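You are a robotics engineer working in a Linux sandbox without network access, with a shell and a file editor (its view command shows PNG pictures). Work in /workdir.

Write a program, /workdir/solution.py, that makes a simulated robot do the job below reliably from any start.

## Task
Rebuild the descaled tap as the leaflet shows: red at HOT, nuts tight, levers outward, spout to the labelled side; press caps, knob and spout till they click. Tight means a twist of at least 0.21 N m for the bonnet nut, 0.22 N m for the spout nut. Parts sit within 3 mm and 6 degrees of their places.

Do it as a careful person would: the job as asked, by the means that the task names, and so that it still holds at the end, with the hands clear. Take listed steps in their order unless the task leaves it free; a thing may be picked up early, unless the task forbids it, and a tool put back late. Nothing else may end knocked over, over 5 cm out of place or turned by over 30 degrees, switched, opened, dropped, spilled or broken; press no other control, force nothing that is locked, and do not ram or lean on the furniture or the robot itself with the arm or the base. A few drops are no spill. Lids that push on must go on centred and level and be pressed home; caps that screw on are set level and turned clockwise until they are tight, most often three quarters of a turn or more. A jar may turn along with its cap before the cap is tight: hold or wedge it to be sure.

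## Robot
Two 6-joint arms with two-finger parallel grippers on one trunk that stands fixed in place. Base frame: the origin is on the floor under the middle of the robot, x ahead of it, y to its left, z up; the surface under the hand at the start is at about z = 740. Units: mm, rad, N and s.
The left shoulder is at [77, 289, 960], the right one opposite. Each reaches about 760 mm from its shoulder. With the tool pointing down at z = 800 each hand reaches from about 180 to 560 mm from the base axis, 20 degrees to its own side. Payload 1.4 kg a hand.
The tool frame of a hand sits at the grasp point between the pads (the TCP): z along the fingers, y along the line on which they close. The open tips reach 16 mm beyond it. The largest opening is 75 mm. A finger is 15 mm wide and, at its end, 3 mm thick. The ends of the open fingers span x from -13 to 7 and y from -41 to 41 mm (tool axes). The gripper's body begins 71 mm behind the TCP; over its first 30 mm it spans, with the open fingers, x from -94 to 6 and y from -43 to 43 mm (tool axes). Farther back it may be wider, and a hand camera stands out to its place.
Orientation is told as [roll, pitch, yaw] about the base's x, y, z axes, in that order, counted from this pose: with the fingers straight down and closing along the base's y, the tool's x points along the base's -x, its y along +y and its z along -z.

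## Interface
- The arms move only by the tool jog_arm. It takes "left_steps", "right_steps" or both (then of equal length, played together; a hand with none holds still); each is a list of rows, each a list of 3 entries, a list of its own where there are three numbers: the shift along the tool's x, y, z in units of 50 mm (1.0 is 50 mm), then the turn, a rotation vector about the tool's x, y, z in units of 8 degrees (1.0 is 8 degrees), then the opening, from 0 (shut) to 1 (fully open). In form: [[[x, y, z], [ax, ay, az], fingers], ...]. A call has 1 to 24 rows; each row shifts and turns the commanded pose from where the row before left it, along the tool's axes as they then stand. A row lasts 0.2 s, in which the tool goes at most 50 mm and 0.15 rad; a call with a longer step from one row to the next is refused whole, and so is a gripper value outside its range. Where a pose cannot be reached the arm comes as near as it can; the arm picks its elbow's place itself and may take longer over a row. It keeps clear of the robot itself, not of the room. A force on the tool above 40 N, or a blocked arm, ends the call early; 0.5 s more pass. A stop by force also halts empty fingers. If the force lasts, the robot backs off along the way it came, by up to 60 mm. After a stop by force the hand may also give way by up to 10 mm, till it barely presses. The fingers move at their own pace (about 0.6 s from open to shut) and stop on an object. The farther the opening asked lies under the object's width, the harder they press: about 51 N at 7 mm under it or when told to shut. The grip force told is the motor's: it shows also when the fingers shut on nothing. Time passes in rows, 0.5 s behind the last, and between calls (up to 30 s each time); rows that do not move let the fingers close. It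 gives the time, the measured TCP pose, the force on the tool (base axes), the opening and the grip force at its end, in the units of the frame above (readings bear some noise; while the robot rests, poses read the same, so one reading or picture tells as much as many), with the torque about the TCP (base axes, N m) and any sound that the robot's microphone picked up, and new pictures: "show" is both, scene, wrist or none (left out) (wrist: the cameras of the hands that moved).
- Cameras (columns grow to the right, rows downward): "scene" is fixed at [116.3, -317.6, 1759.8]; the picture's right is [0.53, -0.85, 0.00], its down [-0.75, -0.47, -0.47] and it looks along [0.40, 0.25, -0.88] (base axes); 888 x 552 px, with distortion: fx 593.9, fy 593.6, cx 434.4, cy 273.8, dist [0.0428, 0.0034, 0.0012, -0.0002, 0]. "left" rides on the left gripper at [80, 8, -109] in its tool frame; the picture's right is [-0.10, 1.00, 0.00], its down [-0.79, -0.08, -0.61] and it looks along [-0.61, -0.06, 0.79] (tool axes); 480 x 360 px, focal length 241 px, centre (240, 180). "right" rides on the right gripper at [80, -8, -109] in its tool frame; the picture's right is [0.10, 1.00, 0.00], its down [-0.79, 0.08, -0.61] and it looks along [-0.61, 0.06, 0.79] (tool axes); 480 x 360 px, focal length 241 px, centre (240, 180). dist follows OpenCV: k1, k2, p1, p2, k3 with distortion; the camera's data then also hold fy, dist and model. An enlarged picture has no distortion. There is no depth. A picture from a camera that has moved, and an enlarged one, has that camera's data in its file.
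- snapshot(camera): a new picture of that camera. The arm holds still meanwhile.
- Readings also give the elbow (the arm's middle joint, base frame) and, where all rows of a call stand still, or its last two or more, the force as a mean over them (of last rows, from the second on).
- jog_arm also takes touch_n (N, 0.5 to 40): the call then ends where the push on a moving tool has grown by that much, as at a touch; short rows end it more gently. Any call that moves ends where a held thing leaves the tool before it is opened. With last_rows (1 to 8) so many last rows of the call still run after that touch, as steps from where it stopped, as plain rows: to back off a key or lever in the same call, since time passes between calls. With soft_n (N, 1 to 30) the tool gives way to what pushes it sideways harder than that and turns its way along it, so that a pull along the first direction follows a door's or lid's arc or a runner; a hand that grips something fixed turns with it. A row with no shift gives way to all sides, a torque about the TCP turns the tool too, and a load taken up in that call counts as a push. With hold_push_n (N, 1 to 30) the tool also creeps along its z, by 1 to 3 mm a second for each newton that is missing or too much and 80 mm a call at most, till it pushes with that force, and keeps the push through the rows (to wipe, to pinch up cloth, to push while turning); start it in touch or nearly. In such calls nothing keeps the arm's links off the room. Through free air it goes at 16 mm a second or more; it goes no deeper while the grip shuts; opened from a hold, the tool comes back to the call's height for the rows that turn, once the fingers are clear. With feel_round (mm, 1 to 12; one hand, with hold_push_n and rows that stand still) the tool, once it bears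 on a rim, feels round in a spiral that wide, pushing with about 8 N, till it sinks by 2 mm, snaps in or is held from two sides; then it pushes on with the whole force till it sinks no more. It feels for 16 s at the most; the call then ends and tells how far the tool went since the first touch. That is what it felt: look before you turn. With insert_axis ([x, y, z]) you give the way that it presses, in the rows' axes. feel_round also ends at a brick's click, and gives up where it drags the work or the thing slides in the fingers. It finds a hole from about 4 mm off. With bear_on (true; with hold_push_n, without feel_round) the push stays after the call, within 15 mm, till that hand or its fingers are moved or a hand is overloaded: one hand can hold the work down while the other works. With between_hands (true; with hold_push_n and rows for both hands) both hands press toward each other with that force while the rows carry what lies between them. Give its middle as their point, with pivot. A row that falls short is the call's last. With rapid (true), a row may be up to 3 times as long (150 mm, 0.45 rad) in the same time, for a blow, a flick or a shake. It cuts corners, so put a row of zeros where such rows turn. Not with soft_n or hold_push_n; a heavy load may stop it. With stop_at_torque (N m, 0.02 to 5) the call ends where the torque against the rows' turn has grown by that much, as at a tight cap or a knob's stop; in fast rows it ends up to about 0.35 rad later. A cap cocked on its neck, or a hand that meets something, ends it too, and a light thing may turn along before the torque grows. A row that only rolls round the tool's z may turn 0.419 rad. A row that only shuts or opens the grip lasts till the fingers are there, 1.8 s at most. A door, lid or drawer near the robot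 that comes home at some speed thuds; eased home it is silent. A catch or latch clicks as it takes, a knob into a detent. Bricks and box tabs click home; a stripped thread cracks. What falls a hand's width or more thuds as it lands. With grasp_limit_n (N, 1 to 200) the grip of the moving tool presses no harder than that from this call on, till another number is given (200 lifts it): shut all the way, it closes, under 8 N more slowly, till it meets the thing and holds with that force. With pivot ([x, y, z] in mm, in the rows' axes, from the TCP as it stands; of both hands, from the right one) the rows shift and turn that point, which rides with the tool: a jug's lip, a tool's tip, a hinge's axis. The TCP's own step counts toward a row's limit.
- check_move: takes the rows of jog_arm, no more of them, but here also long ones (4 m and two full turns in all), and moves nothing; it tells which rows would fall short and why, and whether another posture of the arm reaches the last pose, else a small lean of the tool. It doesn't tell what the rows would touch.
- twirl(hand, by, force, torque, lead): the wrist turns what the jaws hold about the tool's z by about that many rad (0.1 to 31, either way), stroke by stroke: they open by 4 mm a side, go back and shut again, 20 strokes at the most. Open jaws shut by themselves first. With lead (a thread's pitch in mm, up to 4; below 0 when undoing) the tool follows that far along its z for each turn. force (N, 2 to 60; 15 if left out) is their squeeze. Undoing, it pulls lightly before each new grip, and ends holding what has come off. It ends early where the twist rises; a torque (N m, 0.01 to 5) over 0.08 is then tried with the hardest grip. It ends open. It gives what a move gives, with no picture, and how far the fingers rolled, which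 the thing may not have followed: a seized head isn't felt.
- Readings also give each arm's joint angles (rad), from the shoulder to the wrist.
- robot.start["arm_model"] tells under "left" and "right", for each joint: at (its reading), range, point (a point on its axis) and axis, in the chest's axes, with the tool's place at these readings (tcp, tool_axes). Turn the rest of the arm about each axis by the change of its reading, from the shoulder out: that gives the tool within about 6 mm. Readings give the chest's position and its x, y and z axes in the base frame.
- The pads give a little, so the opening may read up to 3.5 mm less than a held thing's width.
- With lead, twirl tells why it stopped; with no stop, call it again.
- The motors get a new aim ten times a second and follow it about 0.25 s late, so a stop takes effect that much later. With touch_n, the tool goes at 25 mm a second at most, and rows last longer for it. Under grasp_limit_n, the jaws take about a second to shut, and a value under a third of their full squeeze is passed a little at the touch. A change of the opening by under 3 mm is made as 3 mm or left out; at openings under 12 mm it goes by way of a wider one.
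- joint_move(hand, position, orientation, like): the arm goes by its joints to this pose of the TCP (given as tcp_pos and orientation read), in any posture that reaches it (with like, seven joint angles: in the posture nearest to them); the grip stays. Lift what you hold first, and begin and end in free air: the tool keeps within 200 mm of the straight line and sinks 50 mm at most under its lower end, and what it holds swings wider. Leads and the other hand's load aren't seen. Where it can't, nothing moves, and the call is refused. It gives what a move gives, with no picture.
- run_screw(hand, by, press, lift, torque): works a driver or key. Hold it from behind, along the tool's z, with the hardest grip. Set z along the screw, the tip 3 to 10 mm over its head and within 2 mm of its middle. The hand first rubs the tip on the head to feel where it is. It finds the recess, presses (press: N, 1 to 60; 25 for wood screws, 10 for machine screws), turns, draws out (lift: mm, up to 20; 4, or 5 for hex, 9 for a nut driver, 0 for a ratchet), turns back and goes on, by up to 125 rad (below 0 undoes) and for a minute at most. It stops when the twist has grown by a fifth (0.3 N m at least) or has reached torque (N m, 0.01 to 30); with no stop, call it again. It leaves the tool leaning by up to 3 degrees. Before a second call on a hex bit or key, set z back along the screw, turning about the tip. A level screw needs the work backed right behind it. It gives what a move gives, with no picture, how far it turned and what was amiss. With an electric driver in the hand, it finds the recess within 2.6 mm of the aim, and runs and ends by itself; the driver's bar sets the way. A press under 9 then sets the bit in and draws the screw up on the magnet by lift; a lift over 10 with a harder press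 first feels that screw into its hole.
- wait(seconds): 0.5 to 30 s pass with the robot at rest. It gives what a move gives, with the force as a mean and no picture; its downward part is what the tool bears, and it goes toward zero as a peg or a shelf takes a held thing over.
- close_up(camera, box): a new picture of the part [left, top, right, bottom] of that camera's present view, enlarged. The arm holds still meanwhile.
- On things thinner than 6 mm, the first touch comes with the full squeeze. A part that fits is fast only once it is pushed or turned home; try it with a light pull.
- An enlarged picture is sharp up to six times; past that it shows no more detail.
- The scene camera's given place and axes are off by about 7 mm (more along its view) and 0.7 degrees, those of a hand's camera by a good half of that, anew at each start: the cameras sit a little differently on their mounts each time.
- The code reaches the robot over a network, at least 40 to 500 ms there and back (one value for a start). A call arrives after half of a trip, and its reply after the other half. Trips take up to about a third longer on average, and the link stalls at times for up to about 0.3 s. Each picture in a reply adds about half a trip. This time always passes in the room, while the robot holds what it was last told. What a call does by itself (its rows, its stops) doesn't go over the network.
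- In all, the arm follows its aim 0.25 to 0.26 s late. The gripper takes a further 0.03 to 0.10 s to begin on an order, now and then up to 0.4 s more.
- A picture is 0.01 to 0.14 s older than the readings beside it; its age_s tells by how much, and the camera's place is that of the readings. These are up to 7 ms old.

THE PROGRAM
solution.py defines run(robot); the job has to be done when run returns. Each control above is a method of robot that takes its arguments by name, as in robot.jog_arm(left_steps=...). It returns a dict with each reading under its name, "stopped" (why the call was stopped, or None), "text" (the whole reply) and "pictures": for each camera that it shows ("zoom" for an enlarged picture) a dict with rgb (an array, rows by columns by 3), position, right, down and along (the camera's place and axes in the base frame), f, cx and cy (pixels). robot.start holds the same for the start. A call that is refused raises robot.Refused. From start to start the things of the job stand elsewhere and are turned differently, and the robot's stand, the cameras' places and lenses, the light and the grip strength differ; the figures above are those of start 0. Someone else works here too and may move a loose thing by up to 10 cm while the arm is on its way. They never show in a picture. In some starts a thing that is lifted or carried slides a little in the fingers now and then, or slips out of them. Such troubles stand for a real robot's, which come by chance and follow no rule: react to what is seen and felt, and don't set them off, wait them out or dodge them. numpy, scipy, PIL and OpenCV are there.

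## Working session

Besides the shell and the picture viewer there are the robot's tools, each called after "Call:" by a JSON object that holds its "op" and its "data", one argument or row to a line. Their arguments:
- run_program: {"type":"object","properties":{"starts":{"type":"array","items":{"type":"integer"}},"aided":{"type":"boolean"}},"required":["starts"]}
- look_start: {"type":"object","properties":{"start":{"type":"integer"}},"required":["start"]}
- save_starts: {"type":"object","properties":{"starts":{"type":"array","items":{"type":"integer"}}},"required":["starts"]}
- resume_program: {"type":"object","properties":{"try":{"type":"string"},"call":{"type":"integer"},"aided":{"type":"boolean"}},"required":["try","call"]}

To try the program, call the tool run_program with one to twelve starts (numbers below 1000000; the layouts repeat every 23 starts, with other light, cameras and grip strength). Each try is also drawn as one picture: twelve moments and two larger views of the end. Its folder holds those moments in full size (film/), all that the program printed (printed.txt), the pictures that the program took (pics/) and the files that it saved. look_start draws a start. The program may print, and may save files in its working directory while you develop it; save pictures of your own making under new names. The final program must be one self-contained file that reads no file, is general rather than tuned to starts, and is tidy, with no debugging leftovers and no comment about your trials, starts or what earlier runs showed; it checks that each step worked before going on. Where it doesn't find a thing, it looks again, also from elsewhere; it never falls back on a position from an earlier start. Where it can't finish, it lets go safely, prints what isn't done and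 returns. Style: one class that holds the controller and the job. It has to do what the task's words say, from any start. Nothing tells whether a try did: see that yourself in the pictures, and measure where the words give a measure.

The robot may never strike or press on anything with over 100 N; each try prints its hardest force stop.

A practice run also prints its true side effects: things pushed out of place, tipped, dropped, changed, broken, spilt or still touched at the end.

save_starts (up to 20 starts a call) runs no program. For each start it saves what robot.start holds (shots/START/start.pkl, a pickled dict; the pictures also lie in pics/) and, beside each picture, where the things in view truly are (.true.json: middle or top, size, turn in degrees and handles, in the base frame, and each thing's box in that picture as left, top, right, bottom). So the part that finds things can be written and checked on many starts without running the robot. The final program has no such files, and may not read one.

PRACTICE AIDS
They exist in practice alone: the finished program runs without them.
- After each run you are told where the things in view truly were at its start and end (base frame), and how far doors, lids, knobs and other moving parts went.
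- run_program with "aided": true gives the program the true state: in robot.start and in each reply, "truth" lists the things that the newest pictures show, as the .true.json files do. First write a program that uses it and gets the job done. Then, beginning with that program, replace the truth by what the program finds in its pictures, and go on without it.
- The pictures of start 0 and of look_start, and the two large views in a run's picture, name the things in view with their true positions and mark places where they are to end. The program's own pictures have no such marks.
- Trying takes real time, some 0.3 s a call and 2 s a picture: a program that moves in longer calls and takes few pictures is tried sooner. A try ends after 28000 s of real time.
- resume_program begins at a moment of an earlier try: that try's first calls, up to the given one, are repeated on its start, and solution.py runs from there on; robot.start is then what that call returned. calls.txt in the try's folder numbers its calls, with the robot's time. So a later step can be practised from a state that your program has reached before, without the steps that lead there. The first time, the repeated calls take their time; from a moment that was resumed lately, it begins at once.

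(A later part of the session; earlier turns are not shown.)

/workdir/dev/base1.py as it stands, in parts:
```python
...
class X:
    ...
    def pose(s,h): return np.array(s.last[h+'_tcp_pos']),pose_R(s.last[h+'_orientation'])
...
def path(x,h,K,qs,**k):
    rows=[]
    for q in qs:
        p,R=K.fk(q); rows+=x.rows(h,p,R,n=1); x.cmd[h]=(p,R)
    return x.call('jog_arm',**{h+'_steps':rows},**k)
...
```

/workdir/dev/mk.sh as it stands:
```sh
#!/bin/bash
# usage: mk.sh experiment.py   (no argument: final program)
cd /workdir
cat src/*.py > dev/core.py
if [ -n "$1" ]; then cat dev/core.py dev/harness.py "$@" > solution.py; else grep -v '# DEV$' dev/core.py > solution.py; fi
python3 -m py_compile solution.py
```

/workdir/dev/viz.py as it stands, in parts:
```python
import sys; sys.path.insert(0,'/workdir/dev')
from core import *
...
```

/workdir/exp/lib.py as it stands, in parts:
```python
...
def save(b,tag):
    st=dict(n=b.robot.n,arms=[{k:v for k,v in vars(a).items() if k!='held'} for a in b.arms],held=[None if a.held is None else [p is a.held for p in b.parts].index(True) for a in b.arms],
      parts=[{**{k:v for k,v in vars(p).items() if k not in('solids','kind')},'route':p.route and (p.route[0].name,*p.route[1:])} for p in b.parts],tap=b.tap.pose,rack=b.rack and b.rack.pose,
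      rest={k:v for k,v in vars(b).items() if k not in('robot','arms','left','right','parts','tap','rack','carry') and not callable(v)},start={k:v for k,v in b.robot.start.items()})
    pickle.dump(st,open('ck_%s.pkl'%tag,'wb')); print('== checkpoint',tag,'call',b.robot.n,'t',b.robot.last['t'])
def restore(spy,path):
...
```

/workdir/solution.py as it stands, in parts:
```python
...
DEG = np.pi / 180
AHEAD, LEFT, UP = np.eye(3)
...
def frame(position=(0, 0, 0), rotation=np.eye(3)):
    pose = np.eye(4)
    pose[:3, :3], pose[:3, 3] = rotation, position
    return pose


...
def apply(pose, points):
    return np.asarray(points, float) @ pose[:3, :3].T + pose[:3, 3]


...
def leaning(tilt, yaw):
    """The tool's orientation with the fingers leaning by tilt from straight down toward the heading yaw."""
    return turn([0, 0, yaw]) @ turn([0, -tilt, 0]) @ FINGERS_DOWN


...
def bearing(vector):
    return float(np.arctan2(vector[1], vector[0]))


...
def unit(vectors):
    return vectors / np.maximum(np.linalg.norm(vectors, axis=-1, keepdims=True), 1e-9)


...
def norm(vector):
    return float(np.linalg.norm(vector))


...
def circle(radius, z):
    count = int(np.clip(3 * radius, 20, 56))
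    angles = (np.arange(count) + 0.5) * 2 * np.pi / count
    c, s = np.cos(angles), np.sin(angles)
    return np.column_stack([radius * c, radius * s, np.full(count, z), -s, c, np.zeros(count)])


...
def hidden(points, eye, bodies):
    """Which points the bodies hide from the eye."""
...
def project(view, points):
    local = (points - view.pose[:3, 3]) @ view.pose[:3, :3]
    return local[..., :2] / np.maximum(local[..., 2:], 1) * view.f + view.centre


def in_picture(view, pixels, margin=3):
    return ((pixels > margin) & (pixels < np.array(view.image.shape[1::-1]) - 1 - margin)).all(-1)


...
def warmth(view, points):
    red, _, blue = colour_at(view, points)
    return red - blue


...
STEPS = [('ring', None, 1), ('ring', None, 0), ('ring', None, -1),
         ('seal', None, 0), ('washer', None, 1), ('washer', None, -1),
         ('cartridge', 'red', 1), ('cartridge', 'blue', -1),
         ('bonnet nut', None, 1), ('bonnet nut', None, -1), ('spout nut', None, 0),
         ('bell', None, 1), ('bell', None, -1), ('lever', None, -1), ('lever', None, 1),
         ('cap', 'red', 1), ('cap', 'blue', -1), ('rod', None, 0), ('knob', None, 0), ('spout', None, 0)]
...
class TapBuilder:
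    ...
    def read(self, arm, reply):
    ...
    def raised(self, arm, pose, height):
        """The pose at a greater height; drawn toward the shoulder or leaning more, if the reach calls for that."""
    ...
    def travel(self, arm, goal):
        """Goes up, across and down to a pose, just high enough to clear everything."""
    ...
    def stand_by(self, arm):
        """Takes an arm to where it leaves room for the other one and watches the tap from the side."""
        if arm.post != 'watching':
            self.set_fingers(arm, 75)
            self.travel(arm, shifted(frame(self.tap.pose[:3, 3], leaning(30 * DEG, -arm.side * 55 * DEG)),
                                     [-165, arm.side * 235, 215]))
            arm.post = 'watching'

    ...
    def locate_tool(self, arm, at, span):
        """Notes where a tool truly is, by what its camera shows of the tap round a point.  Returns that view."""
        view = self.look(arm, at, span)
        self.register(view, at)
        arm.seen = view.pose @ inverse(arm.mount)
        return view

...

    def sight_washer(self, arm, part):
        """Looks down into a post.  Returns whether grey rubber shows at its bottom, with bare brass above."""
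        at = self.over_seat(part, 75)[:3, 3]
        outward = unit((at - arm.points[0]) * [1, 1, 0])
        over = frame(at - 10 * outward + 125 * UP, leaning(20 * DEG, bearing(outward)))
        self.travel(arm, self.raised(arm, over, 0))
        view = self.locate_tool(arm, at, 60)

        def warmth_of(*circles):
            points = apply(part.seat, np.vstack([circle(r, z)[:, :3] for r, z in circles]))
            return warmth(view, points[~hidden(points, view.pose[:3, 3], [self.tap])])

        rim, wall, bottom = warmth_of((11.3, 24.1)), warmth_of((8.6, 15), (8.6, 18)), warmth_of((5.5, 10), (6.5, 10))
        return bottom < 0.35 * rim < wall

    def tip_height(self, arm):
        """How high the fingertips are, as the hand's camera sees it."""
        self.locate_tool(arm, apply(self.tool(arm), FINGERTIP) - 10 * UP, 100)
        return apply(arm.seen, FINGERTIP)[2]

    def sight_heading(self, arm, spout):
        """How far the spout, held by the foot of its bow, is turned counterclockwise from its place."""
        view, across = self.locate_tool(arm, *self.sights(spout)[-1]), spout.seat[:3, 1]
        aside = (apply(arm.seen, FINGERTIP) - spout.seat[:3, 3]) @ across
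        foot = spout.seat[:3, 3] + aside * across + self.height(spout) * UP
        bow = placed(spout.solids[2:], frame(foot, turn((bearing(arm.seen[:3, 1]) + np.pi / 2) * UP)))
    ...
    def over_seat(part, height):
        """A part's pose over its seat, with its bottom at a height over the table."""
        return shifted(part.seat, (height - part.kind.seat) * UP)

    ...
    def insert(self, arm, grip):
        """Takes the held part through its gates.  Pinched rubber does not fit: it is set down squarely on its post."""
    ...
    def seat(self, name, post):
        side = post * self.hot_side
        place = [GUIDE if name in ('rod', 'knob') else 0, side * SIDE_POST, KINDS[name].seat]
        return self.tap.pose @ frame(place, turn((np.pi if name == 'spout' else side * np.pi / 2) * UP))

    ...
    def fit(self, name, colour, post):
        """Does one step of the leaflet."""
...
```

```bash
cd /workdir && sed -n 1340,1362p solution.py && python3 - <<'E'
import sys,glob
sys.path.insert(0,'/workdir/dev'); from ed import *
f=[p for p in glob.glob('/workdir/src/*.py') if 'def sight_washer' in open(p).read()][0]; print(f)
s=open(f).read(); i=s.index('    def sight_washer'); j=s.index('    def tip_height'); print(s[i:j])
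new='''    def sight_washer(self, arm, part):
        """Looks down into a post.  Returns whether grey rubber shows at its bottom, with bare brass above.  Where the
        left hand cannot get far enough over the post to see the bottom, the right one looks in its stead."""
        at = self.over_seat(part, 75)[:3, 3]
        outward = unit((at - arm.points[0]) * [1, 1, 0])
        over = frame(at - 10 * outward + 125 * UP, leaning(20 * DEG, bearing(outward)))
        self.travel(arm, self.raised(arm, over, 0))
        view = self.locate_tool(arm, at, 60)

        def showing(*circles):
            points = apply(part.seat, np.vstack([circle(r, z)[:, :3] for r, z in circles]))
            return points[~hidden(points, view.pose[:3, 3], [self.tap]) & in_picture(view, project(view, points))]

        rim, wall, bottom = showing((11.3, 24.1)), showing((8.6, 15), (8.6, 18)), showing((5.5, 10), (6.5, 10))
        print('washer view', arm.name, len(bottom), *(round(warmth(view, p), 2) for p in (bottom, rim, wall)))  # DEV
        if len(bottom) >= 8:
            return warmth(view, bottom) < 0.35 * warmth(view, rim) < warmth(view, wall)
        if arm is self.right:
            return False
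        self.stand_by(arm)
        seated = self.sight_washer(self.right, part)
        self.stand_by(self.right)
        return seated

'''
open(f,'w').write(s[:i]+new+s[j:])
E
cat > exp/m.py <<'E'
def main(spy):
    b=restore(spy,'/workdir/runs/069_start12/ck_4.pkl')
    p=[q for q in b.parts if q.name=='washer' and q.state!='fitted'][0]; h=[q for q in b.parts if q.name=='washer' and q.state=='fitted'][0]
    b.stand_by(b.left); b.stand_by(b.right)
    p.seat=b.seat('washer',-1)
    print('EMPTY cold, left:',b.sight_washer(b.left,p))
    b.stand_by(b.left)
    print('FULL hot, left:',b.sight_washer(b.left,h))
    b.stand_by(b.left)
    b.fit(*STEPS[5])
    b.stand_by(b.right)
    print('FULL cold, left:',b.sight_washer(b.left,p))
    b.fit(*STEPS[6])
    print('next step done')
E
dev/mk.sh exp/lib.py exp/m.py; ls runs/069_start12/ | grep ck_ | head -30
```

```text
            leads += islice((lead for lead in ranked if self.is_free(name, lead[1])), 4 // len(places) or 1)
        for score, pose in best_first(leads)[:4]:
            if score < 0.18:
                break
            body = placed(solids, pose)
            if kind.period and not lying:
                turns = both_ways(UP, kind.period / 2, 6 * DEG)
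                body.pose = search([view], body, level_grid(3, 1.5), turns, 2, others)[1]
            lean, yaw = 0.02 if name == 'rod' else 0.003, 0.1 if kind.period or lying else 1e-4
            share = refine([view], body, middle * bool(lying), [5, 5, 2, lean, lean, yaw], others)
            edges = outline(view, [body], others)
            if len(edges) < max(20, 0.75 * len(outline(view, [body], rack, -9999))):
                continue
            quality = share + rate(view, edges, np.eye(4)[None], 1)[0]
            if name == 'cartridge':
                red = warmth(view, apply(body.pose, np.outer(np.arange(24, 33), UP))) > 0.3
                found.append((quality, 'red' if red else 'blue', body.pose))
                continue
            seen = tint(view, body, others)
            if not racked and self.footing(name, body.pose)[2] > TABLE:
                seen, quality = seen + PLATE_TINT, quality - 0.1
            for colour in ('red', 'blue') if name == 'cap' else (None,):
                off_colour = max(0.0, norm(seen - TINTS.get((name, colour), seen)) - 0.35)
/workdir/src/q_handle.py
    def sight_washer(self, arm, part):
        """Looks down into a post.  Returns whether grey rubber shows at its bottom, with bare brass above."""
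        at = self.over_seat(part, 75)[:3, 3]
        outward = unit((at - arm.points[0]) * [1, 1, 0])
        over = frame(at - 10 * outward + 125 * UP, leaning(20 * DEG, bearing(outward)))
        self.travel(arm, self.raised(arm, over, 0))
        view = self.locate_tool(arm, at, 60)

        def warmth_of(*circles):
            points = apply(part.seat, np.vstack([circle(r, z)[:, :3] for r, z in circles]))
            return warmth(view, points[~hidden(points, view.pose[:3, 3], [self.tap])])

        rim, wall, bottom = warmth_of((11.3, 24.1)), warmth_of((8.6, 15), (8.6, 18)), warmth_of((5.5, 10), (6.5, 10))
        print('    washer', rim, wall, bottom, view.pose[:3, 3] - at)  # DEV
        self.note('bore', [view], [placed(part.solids, part.seat)], [self.tap], bottom)  # DEV
        return bottom < 0.35 * rim < wall


ck_0.pkl
ck_1.pkl
ck_10.pkl
ck_11.pkl
ck_12.pkl
ck_13.pkl
ck_14.pkl
ck_15.pkl
ck_16.pkl
ck_17.pkl
ck_18.pkl
ck_19.pkl
ck_2.pkl
ck_3.pkl
ck_4.pkl
ck_5.pkl
ck_6.pkl
ck_7.pkl
ck_8.pkl
ck_9.pkl
ck_cal.pkl
ck_f1699.pkl
ck_f812.pkl
ck_f864.pkl
ck_h1032.pkl
ck_h1186.pkl
ck_h1334.pkl
ck_h1397.pkl
ck_h145.pkl
ck_h1454.pkl
```

Call:
{"op": "resume_program", "data": {
  "try": "069_start12",
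  "call": 401,
  "aided": true
}}

```text
start 12: the program ran to its end; ended at 1266 s after 149 calls; force stops 0; side effects: none; picture: runs/072_start12/film.png
truly, at the start (base frame, mm): trim ring middle [376.0, -214.0, 744.0], turned -91.0 degrees; trim ring middle [379.0, -340.0, 744.0], turned -91.0 degrees; trim ring middle [381.0, -412.0, 744.0], turned -109.0 degrees; seat washer middle [467.0, 215.0, 745.0], turned -110.0 degrees; red cartridge middle [585.0, 220.0, 791.0], turned -90.0 degrees; valve bell middle [461.0, -310.0, 761.0], turned -76.0 degrees; tap lever middle [582.0, -331.0, 746.0], turned -95.0 degrees; seat washer middle [421.0, 198.0, 745.0], turned -72.0 degrees; blue cartridge middle [585.0, 275.0, 791.0], turned -90.0 degrees; valve bell middle [466.0, -405.0, 761.0], turned -100.0 degrees; tap lever middle [629.0, -463.0, 746.0], turned -107.0 degrees; spout seal middle [373.0, 29.0, 745.0], turned -89.0 degrees; lift rod middle [585.0, 165.0, 785.0], turned -90.0 degrees; bonnet nut middle [450.0, 61.0, 747.0], turned -70.0 degrees; red index cap middle [528.0, -346.0, 746.0], turned -66.0 degrees; bonnet nut middle [402.0, 276.0, 747.0], turned -98.0 degrees
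truly, at the end (base frame, mm): trim ring middle [520.0, -23.0, 794.0], turned -54.0 degrees; trim ring middle [520.0, -176.0, 794.0], turned -67.0 degrees; trim ring middle [520.0, -100.0, 794.0], turned -97.0 degrees; seat washer middle [519.0, -176.0, 801.0], turned -135.0 degrees; red cartridge middle [520.0, -24.0, 834.0], turned -116.0 degrees; valve bell middle [461.0, -310.0, 761.0], turned -76.0 degrees; tap lever middle [582.0, -331.0, 746.0], turned -95.0 degrees; seat washer middle [520.0, -25.0, 801.0], turned -102.0 degrees; blue cartridge middle [585.0, 275.0, 791.0], turned -90.0 degrees; valve bell middle [466.0, -405.0, 761.0], turned -100.0 degrees; tap lever middle [629.0, -463.0, 746.0], turned -107.0 degrees; spout seal middle [520.0, -100.0, 812.0], turned -117.0 degrees; lift rod middle [585.0, 165.0, 785.0], turned -90.0 degrees; bonnet nut middle [450.0, 61.0, 747.0], turned -70.0 degrees; red index cap middle [528.0, -346.0, 746.0], turned -66.0 degrees; bonnet nut middle [402.0, 276.0, 747.0], turned -98.0 degrees
washer view left 0 0.0 1.7 2.45 | washer view right 19 3.52 1.81 3.32 | EMPTY cold, left: False | washer view left 14 0.25 1.78 1.87 | FULL hot, left: True | washer: it is not where it was | washer view right 19 0.19 1.89 2.08 | washer view left 0 0.0 1.73 1.96 | washer view right 19 0.27 1.91 1.61 | FULL cold, left: True | next step done
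calls 550 sim t 1264.6 real 246 cpu 20
```

```bash
cd /workdir && dev/mk.sh && diff /tmp/solution_071.py solution.py; awk 'length>120' solution.py | wc -l; grep -cE 'DEV|pickle|open\(' solution.py; rm -rf runs/059_* runs/062_*; df -h /workdir | tail -1
```

```text
1655c1655,1656
<         """Looks down into a post.  Returns whether grey rubber shows at its bottom, with bare brass above."""
---
>         """Looks down into a post.  Returns whether grey rubber shows at its bottom, with bare brass above.  Where the
>         left hand cannot get far enough over the post to see the bottom, the right one looks in its stead."""
1662c1663
<         def warmth_of(*circles):
---
>         def showing(*circles):
1664c1665
<             return warmth(view, points[~hidden(points, view.pose[:3, 3], [self.tap])])
---
>             return points[~hidden(points, view.pose[:3, 3], [self.tap]) & in_picture(view, project(view, points))]
1666,1667c1667,1675
<         rim, wall, bottom = warmth_of((11.3, 24.1)), warmth_of((8.6, 15), (8.6, 18)), warmth_of((5.5, 10), (6.5, 10))
<         return bottom < 0.35 * rim < wall
---
>         rim, wall, bottom = showing((11.3, 24.1)), showing((8.6, 15), (8.6, 18)), showing((5.5, 10), (6.5, 10))
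>         if len(bottom) >= 8:
>             return warmth(view, bottom) < 0.35 * warmth(view, rim) < warmth(view, wall)
>         if arm is self.right:
>             return False
>         self.stand_by(arm)
>         seated = self.sight_washer(self.right, part)
>         self.stand_by(self.right)
>         return seated
0
0
/dev/vda        252G  7.2G   74G   9% /
```

Call:
{"op": "run_program", "data": {
  "starts": [22,23000,46001,69003,92004,115007,138008,161013,184016,207020,230021,253022]
}}

```text
start 22: the program ran to its end; ended at 3566 s after 1784 calls; force stops 0; side effects: none; picture: runs/073_start22/film.png
truly, at the start (base frame, mm): trim ring middle [393.0, -142.0, 744.0], turned -64.0 degrees; trim ring middle [414.0, -235.0, 744.0], turned -69.0 degrees; trim ring middle [421.0, -475.0, 744.0], turned -92.0 degrees; seat washer middle [442.0, 47.0, 745.0], turned -62.0 degrees; red cartridge middle [585.0, 220.0, 791.0], turned -90.0 degrees; valve bell middle [595.0, -351.0, 761.0], turned -95.0 degrees; tap lever middle [662.0, -274.0, 746.0], turned -112.0 degrees; seat washer middle [478.0, 262.0, 745.0], turned -121.0 degrees; blue cartridge middle [585.0, 275.0, 791.0], turned -90.0 degrees; valve bell middle [478.0, -384.0, 761.0], turned -70.0 degrees; tap lever middle [665.0, -370.0, 746.0], turned -117.0 degrees; spout seal middle [358.0, -2.0, 745.0], turned -61.0 degrees; lift rod middle [585.0, 165.0, 785.0], turned -90.0 degrees; bonnet nut middle [482.0, 160.0, 747.0], turned -110.0 degrees; red index cap middle [550.0, -404.0, 746.0], turned -102.0 degrees; bonnet nut middle [364.0, 257.0, 747.0], turned -86.0 degrees
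truly, at the end (base frame, mm): trim ring middle [520.0, -24.0, 794.0], turned -32.0 degrees; trim ring middle [520.0, -100.0, 794.0], turned -40.0 degrees; trim ring middle [519.0, -176.0, 794.0], turned -55.0 degrees; seat washer middle [521.0, -24.0, 801.0], turned -55.0 degrees; valve bell middle [519.0, -176.0, 819.0], turned -73.0 degrees; tap lever middle [520.0, -202.0, 846.0], turned -89.0 degrees; valve bell middle [519.0, -24.0, 819.0], turned -26.0 degrees; tap lever middle [519.0, 3.0, 846.0], turned 90.0 degrees; spout seal middle [519.0, -100.0, 812.0], turned -95.0 degrees; lift rod middle [553.0, -100.0, 835.0], turned -86.0 degrees; red index cap middle [520.0, -24.0, 860.0], turned -60.0 degrees; blue index cap middle [520.0, -176.0, 860.0], turned -24.0 degrees; spout nut middle [520.0, -100.0, 818.0], turned -40.0 degrees; swan neck spout middle [473.0, -101.0, 894.0], turned -89.0 degrees; rod knob middle [553.0, -100.0, 882.0], turned -70.0 degrees
seal: it does not go home
The tap is rebuilt.

start 23000: the program ran to its end; ended at 4439 s after 2010 calls; force stops 0; side effects: none; picture: runs/073_start23000/film.png
truly, at the start (base frame, mm): trim ring middle [369.0, -192.0, 744.0], turned -80.0 degrees; trim ring middle [371.0, -320.0, 744.0], turned -101.0 degrees; trim ring middle [384.0, -412.0, 744.0], turned -81.0 degrees; seat washer middle [444.0, 128.0, 745.0], turned -129.0 degrees; red cartridge middle [585.0, 220.0, 791.0], turned -90.0 degrees; valve bell middle [466.0, -293.0, 761.0], turned -101.0 degrees; tap lever middle [586.0, -317.0, 746.0], turned -84.0 degrees; seat washer middle [404.0, 152.0, 745.0], turned -96.0 degrees; blue cartridge middle [585.0, 275.0, 791.0], turned -90.0 degrees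; valve bell middle [478.0, -440.0, 761.0], turned -72.0 degrees; tap lever middle [613.0, -439.0, 746.0], turned -103.0 degrees; spout seal middle [362.0, 84.0, 745.0], turned -57.0 degrees; lift rod middle [585.0, 165.0, 785.0], turned -90.0 degrees; bonnet nut middle [483.0, 173.0, 747.0], turned -93.0 degrees; red index cap middle [537.0, -397.0, 746.0], turned -108.0 degrees; bonnet nut middle [518.0, 233.0, 747.0], turned -111.0 degrees
truly, at the end (base frame, mm): trim ring middle [520.0, -24.0, 794.0], turned -28.0 degrees; trim ring middle [520.0, -176.0, 794.0], turned -82.0 degrees; trim ring middle [520.0, -100.0, 794.0], turned -68.0 degrees; seat washer middle [520.0, -177.0, 801.0], turned -143.0 degrees; valve bell middle [519.0, -24.0, 819.0], turned -70.0 degrees; tap lever middle [521.0, -203.0, 846.0], turned -89.0 degrees; valve bell middle [520.0, -176.0, 819.0], turned -39.0 degrees; tap lever middle [519.0, 3.0, 846.0], turned 90.0 degrees; lift rod middle [553.0, -100.0, 835.0], turned -98.0 degrees; red index cap middle [520.0, -24.0, 860.0], turned -70.0 degrees; blue index cap middle [520.0, -176.0, 860.0], turned -89.0 degrees; spout nut middle [520.0, -100.0, 818.0], turned 80.0 degrees; swan neck spout middle [473.0, -101.0, 894.0], turned -89.0 degrees; rod knob middle [553.0, -100.0, 882.0], turned -57.0 degrees
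spout nut: the arm stopped: stopped in row 8 (right hand): the held thing left the tool; the commanded pose is now the measured one
spout nut: it is not where it was
spout nut: it is not where it was
lever: the arm stopped: stopped in row 13 (right hand): the held thing left the tool; the commanded pose is now the measured one
The tap is rebuilt.

start 46001: the program ran to its end; ended at 3501 s after 1865 calls; force stops 0; side effects: none; picture: runs/073_start46001/film.png
truly, at the start (base frame, mm): trim ring middle [373.0, -230.0, 744.0], turned -107.0 degrees; trim ring middle [363.0, -357.0, 744.0], turned -91.0 degrees; trim ring middle [411.0, -479.0, 744.0], turned -71.0 degrees; seat washer middle [353.0, 28.0, 745.0], turned -93.0 degrees; red cartridge middle [585.0, 220.0, 791.0], turned -90.0 degrees; valve bell middle [587.0, -268.0, 761.0], turned -83.0 degrees; tap lever middle [673.0, -278.0, 746.0], turned -60.0 degrees; seat washer middle [402.0, 138.0, 745.0], turned -100.0 degrees; blue cartridge middle [585.0, 275.0, 791.0], turned -90.0 degrees; valve bell middle [464.0, -372.0, 761.0], turned -80.0 degrees; tap lever middle [622.0, -400.0, 746.0], turned -102.0 degrees; spout seal middle [397.0, 54.0, 745.0], turned -74.0 degrees; lift rod middle [585.0, 165.0, 785.0], turned -90.0 degrees; bonnet nut middle [476.0, 181.0, 747.0], turned -130.0 degrees; red index cap middle [537.0, -374.0, 746.0], turned -54.0 degrees; bonnet nut middle [461.0, 275.0, 747.0], turned -109.0 degrees
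truly, at the end (base frame, mm): trim ring middle [520.0, -176.0, 794.0], turned -103.0 degrees; trim ring middle [520.0, -25.0, 794.0], turned -51.0 degrees; trim ring middle [519.0, -100.0, 794.0], turned -47.0 degrees; valve bell middle [519.0, -176.0, 819.0], turned -41.0 degrees; tap lever middle [519.0, 2.0, 846.0], turned 90.0 degrees; valve bell middle [520.0, -24.0, 819.0], turned -39.0 degrees; tap lever middle [520.0, -202.0, 846.0], turned -89.0 degrees; spout seal middle [520.0, -100.0, 811.0], turned -85.0 degrees; lift rod middle [553.0, -100.0, 835.0], turned -100.0 degrees; red index cap middle [520.0, -24.0, 860.0], turned -16.0 degrees; blue index cap middle [520.0, -176.0, 860.0], turned -76.0 degrees; spout nut middle [520.0, -100.0, 818.0], turned -33.0 degrees; swan neck spout middle [473.0, -101.0, 894.0], turned -89.0 degrees; rod knob middle [553.0, -100.0, 882.0], turned -56.0 degrees
ring: it is not where it was
The tap is rebuilt.

start 69003: the program ran to its end; ended at 3536 s after 1716 calls; force stops 0; side effects: none; picture: runs/073_start69003/film.png
truly, at the start (base frame, mm): trim ring middle [399.0, -146.0, 744.0], turned -117.0 degrees; trim ring middle [378.0, -331.0, 744.0], turned -69.0 degrees; trim ring middle [364.0, -454.0, 744.0], turned -86.0 degrees; seat washer middle [378.0, 158.0, 745.0], turned -77.0 degrees; red cartridge middle [585.0, 220.0, 791.0], turned -90.0 degrees; valve bell middle [458.0, -272.0, 761.0], turned -86.0 degrees; tap lever middle [630.0, -272.0, 746.0], turned -88.0 degrees; seat washer middle [404.0, 97.0, 745.0], turned -121.0 degrees; blue cartridge middle [585.0, 275.0, 791.0], turned -90.0 degrees; valve bell middle [463.0, -377.0, 761.0], turned -128.0 degrees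; tap lever middle [688.0, -366.0, 746.0], turned -109.0 degrees; spout seal middle [360.0, -12.0, 745.0], turned -68.0 degrees; lift rod middle [585.0, 165.0, 785.0], turned -90.0 degrees; bonnet nut middle [465.0, 180.0, 747.0], turned -93.0 degrees; red index cap middle [402.0, -261.0, 746.0], turned -74.0 degrees; bonnet nut middle [385.0, 242.0, 747.0], turned -121.0 degrees
truly, at the end (base frame, mm): trim ring middle [520.0, -23.0, 794.0], turned -86.0 degrees; trim ring middle [520.0, -176.0, 794.0], turned -41.0 degrees; trim ring middle [520.0, -100.0, 794.0], turned -36.0 degrees; valve bell middle [519.0, -176.0, 819.0], turned -105.0 degrees; tap lever middle [520.0, -202.0, 846.0], turned -90.0 degrees; valve bell middle [519.0, -24.0, 819.0], turned -89.0 degrees; tap lever middle [520.0, 2.0, 846.0], turned 90.0 degrees; spout seal middle [520.0, -100.0, 811.0], turned -78.0 degrees; lift rod middle [553.0, -100.0, 835.0], turned -86.0 degrees; red index cap middle [520.0, -24.0, 860.0], turned -47.0 degrees; blue index cap middle [520.0, -176.0, 860.0], turned -56.0 degrees; spout nut middle [520.0, -100.0, 818.0], turned -24.0 degrees; swan neck spout middle [473.0, -101.0, 894.0], turned -89.0 degrees; rod knob middle [553.0, -100.0, 882.0], turned -92.0 degrees
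ring: it is not where it was
rod: no grip reaches it
rod: no grip reaches it
The tap is rebuilt.

start 92004: the program ran to its end; ended at 3156 s after 1760 calls; force stops 0; side effects: none; picture: runs/073_start92004/film.png
truly, at the start (base frame, mm): trim ring middle [406.0, -224.0, 744.0], turned -99.0 degrees; trim ring middle [378.0, -322.0, 744.0], turned -89.0 degrees; trim ring middle [421.0, -468.0, 744.0], turned -68.0 degrees; seat washer middle [407.0, 106.0, 745.0], turned -110.0 degrees; red cartridge middle [585.0, 220.0, 791.0], turned -90.0 degrees; valve bell middle [456.0, -318.0, 761.0], turned -94.0 degrees; tap lever middle [654.0, -234.0, 746.0], turned -107.0 degrees; seat washer middle [395.0, 159.0, 745.0], turned -57.0 degrees; blue cartridge middle [585.0, 275.0, 791.0], turned -90.0 degrees; valve bell middle [466.0, -394.0, 761.0], turned -99.0 degrees; tap lever middle [647.0, -447.0, 746.0], turned -127.0 degrees; spout seal middle [421.0, 46.0, 745.0], turned -59.0 degrees; lift rod middle [585.0, 165.0, 785.0], turned -90.0 degrees; bonnet nut middle [490.0, 169.0, 747.0], turned -106.0 degrees; red index cap middle [553.0, -404.0, 746.0], turned -92.0 degrees; bonnet nut middle [437.0, 271.0, 747.0], turned -120.0 degrees
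truly, at the end (base frame, mm): trim ring middle [520.0, -101.0, 794.0], turned -102.0 degrees; trim ring middle [520.0, -24.0, 794.0], turned -54.0 degrees; trim ring middle [519.0, -177.0, 794.0], turned -32.0 degrees; valve bell middle [520.0, -24.0, 819.0], turned -60.0 degrees; tap lever middle [519.0, 2.0, 846.0], turned 92.0 degrees; valve bell middle [519.0, -176.0, 819.0], turned -72.0 degrees; tap lever middle [520.0, -202.0, 846.0], turned -89.0 degrees; spout seal middle [520.0, -100.0, 811.0], turned -86.0 degrees; lift rod middle [553.0, -100.0, 835.0], turned -85.0 degrees; red index cap middle [520.0, -24.0, 860.0], turned -47.0 degrees; blue index cap middle [520.0, -176.0, 860.0], turned -65.0 degrees; spout nut middle [520.0, -100.0, 818.0], turned -37.0 degrees; swan neck spout middle [473.0, -101.0, 894.0], turned -90.0 degrees; rod knob middle [553.0, -100.0, 882.0], turned -80.0 degrees
The tap is rebuilt.

start 115007: the program ran to its end; ended at 3376 s after 1815 calls; force stops 0; side effects: none; picture: runs/073_start115007/film.png
truly, at the start (base frame, mm): trim ring middle [372.0, -146.0, 744.0], turned -100.0 degrees; trim ring middle [377.0, -278.0, 744.0], turned -93.0 degrees; trim ring middle [364.0, -396.0, 744.0], turned -83.0 degrees; seat washer middle [368.0, 144.0, 745.0], turned -63.0 degrees; red cartridge middle [585.0, 220.0, 791.0], turned -90.0 degrees; valve bell middle [463.0, -280.0, 761.0], turned -93.0 degrees; tap lever middle [581.0, -304.0, 746.0], turned -96.0 degrees; seat washer middle [424.0, 119.0, 745.0], turned -66.0 degrees; blue cartridge middle [585.0, 275.0, 791.0], turned -90.0 degrees; valve bell middle [470.0, -414.0, 761.0], turned -92.0 degrees; tap lever middle [634.0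, -413.0, 746.0], turned -90.0 degrees; spout seal middle [406.0, 22.0, 745.0], turned -77.0 degrees; lift rod middle [585.0, 165.0, 785.0], turned -90.0 degrees; bonnet nut middle [513.0, 203.0, 747.0], turned -105.0 degrees; red index cap middle [520.0, -352.0, 746.0], turned -78.0 degrees; bonnet nut middle [455.0, 233.0, 747.0], turned -81.0 degrees
truly, at the end (base frame, mm): trim ring middle [521.0, -101.0, 794.0], turned -117.0 degrees; trim ring middle [520.0, -176.0, 794.0], turned -80.0 degrees; trim ring middle [520.0, -25.0, 794.0], turned -35.0 degrees; valve bell middle [519.0, -25.0, 819.0], turned -64.0 degrees; tap lever middle [520.0, -202.0, 846.0], turned -89.0 degrees; valve bell middle [519.0, -176.0, 819.0], turned -61.0 degrees; tap lever middle [521.0, 2.0, 846.0], turned 88.0 degrees; spout seal middle [519.0, -101.0, 811.0], turned -90.0 degrees; lift rod middle [553.0, -100.0, 835.0], turned -86.0 degrees; red index cap middle [520.0, -24.0, 860.0], turned 40.0 degrees; blue index cap middle [520.0, -176.0, 860.0], turned -106.0 degrees; spout nut middle [520.0, -100.0, 818.0], turned -54.0 degrees; swan neck spout middle [473.0, -101.0, 894.0], turned -89.0 degrees; rod knob middle [553.0, -100.0, 882.0], turned -30.0 degrees
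cap: it is not where it was
The tap is rebuilt.

start 138008: the program ran to its end; ended at 3032 s after 1679 calls; force stops 0; side effects: none; picture: runs/073_start138008/film.png
truly, at the start (base frame, mm): trim ring middle [389.0, -277.0, 744.0], turned -92.0 degrees; trim ring middle [382.0, -348.0, 744.0], turned -96.0 degrees; trim ring middle [376.0, -450.0, 744.0], turned -76.0 degrees; seat washer middle [371.0, 58.0, 745.0], turned -115.0 degrees; red cartridge middle [585.0, 220.0, 791.0], turned -90.0 degrees; valve bell middle [407.0, -190.0, 761.0], turned -75.0 degrees; tap lever middle [589.0, -262.0, 746.0], turned -114.0 degrees; seat washer middle [460.0, 237.0, 745.0], turned -61.0 degrees; blue cartridge middle [585.0, 275.0, 791.0], turned -90.0 degrees; valve bell middle [463.0, -330.0, 761.0], turned -109.0 degrees; tap lever middle [646.0, -420.0, 746.0], turned -71.0 degrees; spout seal middle [416.0, 43.0, 745.0], turned -76.0 degrees; lift rod middle [585.0, 165.0, 785.0], turned -90.0 degrees; bonnet nut middle [490.0, 179.0, 747.0], turned -113.0 degrees; red index cap middle [529.0, -398.0, 746.0], turned -73.0 degrees; bonnet nut middle [383.0, 250.0, 747.0], turned -112.0 degrees
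truly, at the end (base frame, mm): trim ring middle [520.0, -176.0, 794.0], turned -81.0 degrees; trim ring middle [520.0, -100.0, 794.0], turned -66.0 degrees; trim ring middle [520.0, -24.0, 794.0], turned -19.0 degrees; valve bell middle [519.0, -24.0, 819.0], turned -82.0 degrees; tap lever middle [520.0, -202.0, 846.0], turned -92.0 degrees; valve bell middle [520.0, -176.0, 819.0], turned -90.0 degrees; tap lever middle [520.0, 2.0, 846.0], turned 89.0 degrees; spout seal middle [520.0, -100.0, 811.0], turned -92.0 degrees; lift rod middle [553.0, -100.0, 835.0], turned -100.0 degrees; red index cap middle [520.0, -24.0, 860.0], turned -31.0 degrees; blue index cap middle [520.0, -176.0, 860.0], turned -67.0 degrees; spout nut middle [520.0, -100.0, 818.0], turned -32.0 degrees; swan neck spout middle [473.0, -100.0, 894.0], turned -90.0 degrees; rod knob middle [553.0, -100.0, 882.0], turned -35.0 degrees
bell: it is not where it was
The tap is rebuilt.

start 161013: the program ran to its end; ended at 3205 s after 1845 calls; force stops 0; side effects: none; picture: runs/073_start161013/film.png
truly, at the start (base frame, mm): trim ring middle [368.0, -276.0, 744.0], turned -93.0 degrees; trim ring middle [382.0, -343.0, 744.0], turned -91.0 degrees; trim ring middle [373.0, -430.0, 744.0], turned -86.0 degrees; seat washer middle [416.0, 29.0, 745.0], turned -69.0 degrees; red cartridge middle [585.0, 220.0, 791.0], turned -90.0 degrees; valve bell middle [464.0, -325.0, 761.0], turned -96.0 degrees; tap lever middle [641.0, -289.0, 746.0], turned -63.0 degrees; seat washer middle [435.0, 231.0, 745.0], turned -67.0 degrees; blue cartridge middle [585.0, 275.0, 791.0], turned -90.0 degrees; valve bell middle [460.0, -399.0, 761.0], turned -94.0 degrees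; tap lever middle [608.0, -413.0, 746.0], turned -94.0 degrees; spout seal middle [366.0, 39.0, 745.0], turned -115.0 degrees; lift rod middle [585.0, 165.0, 785.0], turned -90.0 degrees; bonnet nut middle [505.0, 178.0, 747.0], turned -94.0 degrees; red index cap middle [578.0, -322.0, 746.0], turned -76.0 degrees; bonnet nut middle [464.0, 287.0, 747.0], turned -89.0 degrees
truly, at the end (base frame, mm): trim ring middle [520.0, -176.0, 794.0], turned -85.0 degrees; trim ring middle [520.0, -100.0, 794.0], turned -48.0 degrees; trim ring middle [520.0, -24.0, 794.0], turned -34.0 degrees; seat washer middle [521.0, -24.0, 801.0], turned -106.0 degrees; valve bell middle [519.0, -176.0, 819.0], turned -77.0 degrees; tap lever middle [520.0, 2.0, 846.0], turned 90.0 degrees; valve bell middle [519.0, -24.0, 819.0], turned -47.0 degrees; tap lever middle [519.0, -202.0, 846.0], turned -91.0 degrees; lift rod middle [553.0, -100.0, 835.0], turned -89.0 degrees; red index cap middle [520.0, -24.0, 860.0], turned -43.0 degrees; blue index cap middle [520.0, -176.0, 860.0], turned -69.0 degrees; spout nut middle [520.0, -100.0, 818.0], turned 5.0 degrees; swan neck spout middle [473.0, -100.0, 894.0], turned -90.0 degrees; rod knob middle [553.0, -100.0, 882.0], turned -20.0 degrees
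ring: it does not go home
washer: it is not where it was
The tap is rebuilt.

start 184016: the program ran to its end; ended at 3114 s after 1807 calls; force stops 0; side effects: none; picture: runs/073_start184016/film.png
truly, at the start (base frame, mm): trim ring middle [391.0, -175.0, 744.0], turned -106.0 degrees; trim ring middle [368.0, -329.0, 744.0], turned -97.0 degrees; trim ring middle [372.0, -447.0, 744.0], turned -98.0 degrees; seat washer middle [368.0, 61.0, 745.0], turned -123.0 degrees; red cartridge middle [585.0, 220.0, 791.0], turned -90.0 degrees; valve bell middle [454.0, -319.0, 761.0], turned -93.0 degrees; tap lever middle [595.0, -290.0, 746.0], turned -71.0 degrees; seat washer middle [422.0, 170.0, 745.0], turned -104.0 degrees; blue cartridge middle [585.0, 275.0, 791.0], turned -90.0 degrees; valve bell middle [484.0, -433.0, 761.0], turned -80.0 degrees; tap lever middle [634.0, -404.0, 746.0], turned -135.0 degrees; spout seal middle [434.0, 55.0, 745.0], turned -98.0 degrees; lift rod middle [585.0, 165.0, 785.0], turned -90.0 degrees; bonnet nut middle [494.0, 171.0, 747.0], turned -127.0 degrees; red index cap middle [416.0, -249.0, 746.0], turned -94.0 degrees; bonnet nut middle [412.0, 252.0, 747.0], turned -91.0 degrees
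truly, at the end (base frame, mm): trim ring middle [520.0, -176.0, 794.0], turned -110.0 degrees; trim ring middle [519.0, -24.0, 794.0], turned -62.0 degrees; trim ring middle [519.0, -100.0, 794.0], turned -65.0 degrees; valve bell middle [519.0, -24.0, 819.0], turned -60.0 degrees; tap lever middle [520.0, 3.0, 846.0], turned 90.0 degrees; valve bell middle [519.0, -176.0, 819.0], turned -50.0 degrees; tap lever middle [520.0, -202.0, 846.0], turned -90.0 degrees; spout seal middle [519.0, -101.0, 811.0], turned -120.0 degrees; lift rod middle [553.0, -100.0, 835.0], turned -87.0 degrees; red index cap middle [520.0, -24.0, 860.0], turned -73.0 degrees; blue index cap middle [520.0, -176.0, 860.0], turned -91.0 degrees; spout nut middle [520.0, -100.0, 818.0], turned -71.0 degrees; swan neck spout middle [473.0, -100.0, 894.0], turned -90.0 degrees; rod knob middle [553.0, -100.0, 882.0], turned -34.0 degrees
lever: the fingers missed it
lever: a pose is out of reach
The tap is rebuilt.

start 207020: the program ran to its end; ended at 3400 s after 1787 calls; force stops 0; side effects: none; picture: runs/073_start207020/film.png
truly, at the start (base frame, mm): trim ring middle [385.0, -252.0, 744.0], turned -65.0 degrees; trim ring middle [472.0, -412.0, 744.0], turned -125.0 degrees; trim ring middle [376.0, -358.0, 744.0], turned -67.0 degrees; seat washer middle [446.0, 104.0, 745.0], turned -70.0 degrees; red cartridge middle [585.0, 220.0, 791.0], turned -90.0 degrees; valve bell middle [467.0, -306.0, 761.0], turned -91.0 degrees; tap lever middle [689.0, -191.0, 746.0], turned -66.0 degrees; seat washer middle [347.0, 147.0, 745.0], turned -86.0 degrees; blue cartridge middle [585.0, 275.0, 791.0], turned -90.0 degrees; valve bell middle [597.0, -428.0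, 761.0], turned -114.0 degrees; tap lever middle [605.0, -336.0, 746.0], turned -96.0 degrees; spout seal middle [395.0, 98.0, 745.0], turned -54.0 degrees; lift rod middle [585.0, 165.0, 785.0], turned -90.0 degrees; bonnet nut middle [458.0, 185.0, 747.0], turned -98.0 degrees; red index cap middle [533.0, -349.0, 746.0], turned -83.0 degrees; bonnet nut middle [517.0, 253.0, 747.0], turned -85.0 degrees
truly, at the end (base frame, mm): trim ring middle [520.0, -100.0, 794.0], turned -50.0 degrees; trim ring middle [520.0, -176.0, 794.0], turned -96.0 degrees; trim ring middle [520.0, -24.0, 794.0], turned -29.0 degrees; seat washer middle [520.0, -176.0, 801.0], turned -98.0 degrees; valve bell middle [519.0, -24.0, 819.0], turned -58.0 degrees; tap lever middle [520.0, 2.0, 846.0], turned 89.0 degrees; valve bell middle [519.0, -176.0, 819.0], turned -85.0 degrees; tap lever middle [520.0, -202.0, 846.0], turned -88.0 degrees; lift rod middle [553.0, -100.0, 835.0], turned -86.0 degrees; red index cap middle [520.0, -24.0, 860.0], turned -47.0 degrees; blue index cap middle [519.0, -176.0, 860.0], turned -61.0 degrees; spout nut middle [520.0, -100.0, 818.0], turned -34.0 degrees; swan neck spout middle [473.0, -100.0, 894.0], turned -90.0 degrees; rod knob middle [553.0, -100.0, 882.0], turned -45.0 degrees
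washer: it is not where it was
The tap is rebuilt.

start 230021: the program ran to its end; ended at 3517 s after 1902 calls; force stops 0; side effects: none; picture: runs/073_start230021/film.png
truly, at the start (base frame, mm): trim ring middle [399.0, -154.0, 744.0], turned -66.0 degrees; trim ring middle [383.0, -274.0, 744.0], turned -100.0 degrees; trim ring middle [529.0, -472.0, 744.0], turned -83.0 degrees; seat washer middle [397.0, 142.0, 745.0], turned -109.0 degrees; red cartridge middle [585.0, 220.0, 791.0], turned -90.0 degrees; valve bell middle [476.0, -294.0, 761.0], turned -79.0 degrees; tap lever middle [629.0, -239.0, 746.0], turned -70.0 degrees; seat washer middle [386.0, 179.0, 745.0], turned -124.0 degrees; blue cartridge middle [585.0, 275.0, 791.0], turned -90.0 degrees; valve bell middle [456.0, -428.0, 761.0], turned -81.0 degrees; tap lever middle [589.0, -387.0, 746.0], turned -112.0 degrees; spout seal middle [401.0, 95.0, 745.0], turned -51.0 degrees; lift rod middle [585.0, 165.0, 785.0], turned -90.0 degrees; bonnet nut middle [515.0, 181.0, 747.0], turned -93.0 degrees; red index cap middle [500.0, -361.0, 746.0], turned -62.0 degrees; bonnet nut middle [513.0, 295.0, 747.0], turned -119.0 degrees
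truly, at the end (base frame, mm): trim ring middle [521.0, -25.0, 794.0], turned -32.0 degrees; trim ring middle [520.0, -100.0, 794.0], turned -66.0 degrees; trim ring middle [520.0, -176.0, 794.0], turned -49.0 degrees; valve bell middle [519.0, -176.0, 819.0], turned -69.0 degrees; tap lever middle [520.0, 3.0, 846.0], turned 90.0 degrees; valve bell middle [520.0, -24.0, 819.0], turned -27.0 degrees; tap lever middle [520.0, -203.0, 846.0], turned -90.0 degrees; lift rod middle [553.0, -100.0, 835.0], turned -101.0 degrees; red index cap middle [520.0, -24.0, 860.0], turned -15.0 degrees; blue index cap middle [520.0, -177.0, 860.0], turned -69.0 degrees; spout nut middle [520.0, -100.0, 818.0], turned -32.0 degrees; swan neck spout middle [473.0, -101.0, 894.0], turned -89.0 degrees; rod knob middle [553.0, -100.0, 882.0], turned -36.0 degrees
washer: it is not where it was
bonnet nut: the fingers missed it
lever: the arm stopped: stopped in row 6 (right hand): the held thing left the tool; the commanded pose is now the measured one
The tap is rebuilt.

start 253022: the program ran to its end; ended at 3323 s after 1831 calls; force stops 0; side effects: none; picture: runs/073_start253022/film.png
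truly, at the start (base frame, mm): trim ring middle [393.0, -142.0, 744.0], turned -64.0 degrees; trim ring middle [414.0, -235.0, 744.0], turned -69.0 degrees; trim ring middle [421.0, -475.0, 744.0], turned -92.0 degrees; seat washer middle [442.0, 47.0, 745.0], turned -62.0 degrees; red cartridge middle [585.0, 220.0, 791.0], turned -90.0 degrees; valve bell middle [595.0, -351.0, 761.0], turned -95.0 degrees; tap lever middle [662.0, -274.0, 746.0], turned -112.0 degrees; seat washer middle [478.0, 262.0, 745.0], turned -121.0 degrees; blue cartridge middle [585.0, 275.0, 791.0], turned -90.0 degrees; valve bell middle [478.0, -384.0, 761.0], turned -70.0 degrees; tap lever middle [665.0, -370.0, 746.0], turned -117.0 degrees; spout seal middle [358.0, -2.0, 745.0], turned -61.0 degrees; lift rod middle [585.0, 165.0, 785.0], turned -90.0 degrees; bonnet nut middle [482.0, 160.0, 747.0], turned -110.0 degrees; red index cap middle [550.0, -404.0, 746.0], turned -102.0 degrees; bonnet nut middle [364.0, 257.0, 747.0], turned -86.0 degrees
truly, at the end (base frame, mm): trim ring middle [519.0, -23.0, 794.0], turned -32.0 degrees; trim ring middle [520.0, -100.0, 794.0], turned -53.0 degrees; trim ring middle [520.0, -176.0, 794.0], turned -53.0 degrees; seat washer middle [519.0, -176.0, 801.0], turned -29.0 degrees; valve bell middle [519.0, -176.0, 819.0], turned -80.0 degrees; tap lever middle [519.0, -202.0, 846.0], turned -90.0 degrees; valve bell middle [519.0, -24.0, 819.0], turned -34.0 degrees; tap lever middle [520.0, 2.0, 846.0], turned 90.0 degrees; spout seal middle [520.0, -100.0, 811.0], turned -78.0 degrees; lift rod middle [553.0, -100.0, 835.0], turned -88.0 degrees; red index cap middle [520.0, -24.0, 860.0], turned -63.0 degrees; blue index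 cap middle [520.0, -176.0, 860.0], turned -9.0 degrees; spout nut middle [520.0, -100.0, 818.0], turned -32.0 degrees; swan neck spout middle [473.0, -100.0, 894.0], turned -90.0 degrees; rod knob middle [553.0, -100.0, 882.0], turned -73.0 degrees
washer: the fingers missed it
cartridge: it is not where it was
cartridge: a pose is out of reach
The tap is rebuilt.
```

```bash
cd /workdir && cat > dev/hid.py <<'E'
import sys,glob,os,json,numpy as np
from PIL import Image,ImageDraw
S=230; runs=sorted(glob.glob('/workdir/runs/073_*'),key=lambda r:int(r.split('start')[1]))
def info(f):
    j=json.load(open(f)); p=np.array(j['position']); a,r,d=(np.array(j[k]) for k in('along','right','down')); w,h=Image.open(f[:-4]+'png').size
    ray=a+r*(w/2-j['cx'])/j['f']+d*(h/2-j['cy'])/j['f']; ray/=np.linalg.norm(ray)
    e,y=min((np.linalg.norm(np.cross(np.array([520,y,z])-p,ray)),y) for y in(-24,-100,-176) for z in(795,810,825,840,855))
    return dict(f=f,n=int(os.path.basename(f).split('_')[0]),p=p,at=e<16 and p[2]<1500,y=y,steep=-ray[2],foc=j['f'])
for k in range(2):
    M=Image.new('RGB',(6*S,6*S*3//4))
    for row,run in enumerate(runs[6*k:6*k+6]):
        R=sorted(map(info,glob.glob(run+'/pics/*.json')),key=lambda r:r['n']); R=[r for r in R if r['p'][2]<1500]
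        bore=[[r for r in R if r['at'] and r['y']==y and r['steep']>.78 and r['foc']>1050 and 300<r['n']<1000 and r['p'][2]>970][-1:] for y in(-24,-176)]
        n0=max([b[0]['n'] for b in bore if b]+[0]); ends=[]; cnt=0
        for i,r in enumerate(R):
            cnt=cnt+1 if r['at'] else 0
            if r['at'] and cnt>=3 and r['n']>n0 and not any(q['at'] for q in R[i+1:i+3]): ends.append(r)
        m=next((i for i,r in enumerate(ends) if r['y']==-100 and r['n']>n0+400),len(ends)-1)
        m=max(i for i in range(m,len(ends)) if all(q['y']==-100 for q in ends[m:i+1]))
        lastH=[r for r in ends[:m] if r['y']==-24][-1:]; lastC=[r for r in ends[:m] if r['y']==-176][-1:]
        for c,b in enumerate(bore+[lastH,lastC,[ends[m]],[R[-1]]]):
            if not b: continue
            im=Image.open(b[0]['f'][:-4]+'png').convert('RGB'); im.thumbnail((S,S)); im=im.rotate(180).point(lambda v:min(255,int(255*(v/255)**.65)))
            ImageDraw.Draw(im).text((3,3),'%s #%d y%d'%(run.split('start')[1],b[0]['n'],b[0]['y']),fill='yellow'); M.paste(im,(c*S,row*S*3//4))
    M.save('/workdir/m%d.png'%(k+1))
E
python3 dev/hid.py; for r in runs/073_*; do cmp solution.py $r/solution.py && echo -n "same "; done
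```

```text
same same same same same same same same same same same same Traceback (most recent call last):
  File "/workdir/dev/hid.py", line 19, in <module>
    m=max(i for i in range(m,len(ends)) if all(q['y']==-100 for q in ends[m:i+1]))
ValueError: max() iterable argument is empty
```

View /workdir/m1.png

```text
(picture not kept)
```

View /workdir/m2.png

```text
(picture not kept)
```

```bash
cd /workdir && python3 - <<'E'
s=open('dev/hid.py').read()
i=s.index("        n0=max("); j=s.index("            if not b: continue")
s=s[:i]+'''        n0=max([b[0]['n'] for b in bore if b]+[0]); groups=[]
        for r in R:
            if r['at'] and r['n']>n0:
                if groups and groups[-1][-1]['y']==r['y']: groups[-1].append(r)
                else: groups.append([r])
        groups=[g for g in groups if len(g)>=5]
        print(run.split('start')[1],[(g[0]['y'],g[-1]['n'],len(g)) for g in groups][:8])
        m=next((i for i,g in enumerate(groups) if g[0]['y']==-100 and g[-1]['n']>n0+400),len(groups)-1)
        last=lambda y:[g[-1] for g in groups[:m] if g[0]['y']==y][-1:]
        for c,b in enumerate(bore+[last(-24),last(-176),[groups[m][-1]],[R[-1]]]):
'''+s[j:]
s=s.replace("'/workdir/m%d.png'","'/workdir/hidden%d.png'")
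open('dev/hid.py','w').write(s)
E
python3 dev/hid.py && ls -la hidden*.png
```

```text
22 [(-24, 661, 24), (-176, 723, 19), (-24, 877, 21), (-176, 1060, 23), (-100, 1241, 25), (-24, 1298, 16), (-176, 1399, 17), (-24, 1540, 15)]
23000 [(-24, 627, 20), (-176, 675, 16), (-24, 855, 26), (-176, 1040, 16), (-100, 1396, 24), (-24, 1487, 20), (-176, 1609, 19), (-24, 1774, 32)]
46001 [(-24, 636, 18), (-176, 810, 69), (-24, 970, 28), (-176, 1183, 20), (-100, 1348, 20), (-24, 1410, 15), (-176, 1519, 28), (-24, 1600, 10)]
69003 [(-24, 534, 20), (-176, 597, 18), (-24, 781, 32), (-176, 992, 26), (-100, 1152, 25), (-24, 1230, 17), (-176, 1339, 18), (-24, 1486, 18)]
92004 [(-24, 544, 22), (-176, 619, 23), (-24, 845, 35), (-176, 1042, 23), (-100, 1199, 24), (-24, 1262, 15), (-176, 1375, 19), (-24, 1546, 19)]
115007 [(-24, 631, 22), (-176, 687, 17), (-24, 856, 26), (-176, 1073, 27), (-100, 1275, 32), (-24, 1348, 15), (-176, 1457, 27), (-24, 1594, 14)]
138008 [(-24, 507, 14), (-176, 565, 20), (-24, 751, 36), (-176, 944, 28), (-100, 1123, 26), (-24, 1196, 16), (-176, 1294, 26), (-24, 1413, 17)]
161013 [(-24, 685, 16), (-176, 748, 17), (-24, 942, 26), (-176, 1135, 25), (-100, 1304, 24), (-24, 1385, 25), (-176, 1484, 20), (-24, 1556, 7)]
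184016 [(-24, 564, 12), (-176, 624, 9), (-24, 794, 23), (-176, 991, 26), (-100, 1156, 25), (-24, 1221, 13), (-176, 1361, 29), (-24, 1532, 13)]
207020 [(-24, 544, 18), (-176, 599, 18), (-24, 780, 24), (-176, 985, 28), (-100, 1136, 26), (-24, 1212, 19), (-176, 1318, 25), (-24, 1494, 14)]
230021 [(-24, 608, 22), (-176, 690, 28), (-24, 876, 30), (-176, 1129, 45), (-100, 1290, 26), (-24, 1364, 19), (-176, 1494, 38), (-24, 1691, 40)]
253022 [(-24, 632, 22), (-176, 737, 16), (-24, 891, 21), (-176, 1078, 23), (-100, 1247, 25), (-24, 1316, 13), (-176, 1434, 20), (-24, 1581, 14)]
-rw-r--r-- 1 agent agent 2175898 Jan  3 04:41 hidden1.png
-rw-r--r-- 1 agent agent 2141433 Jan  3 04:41 hidden2.png
```

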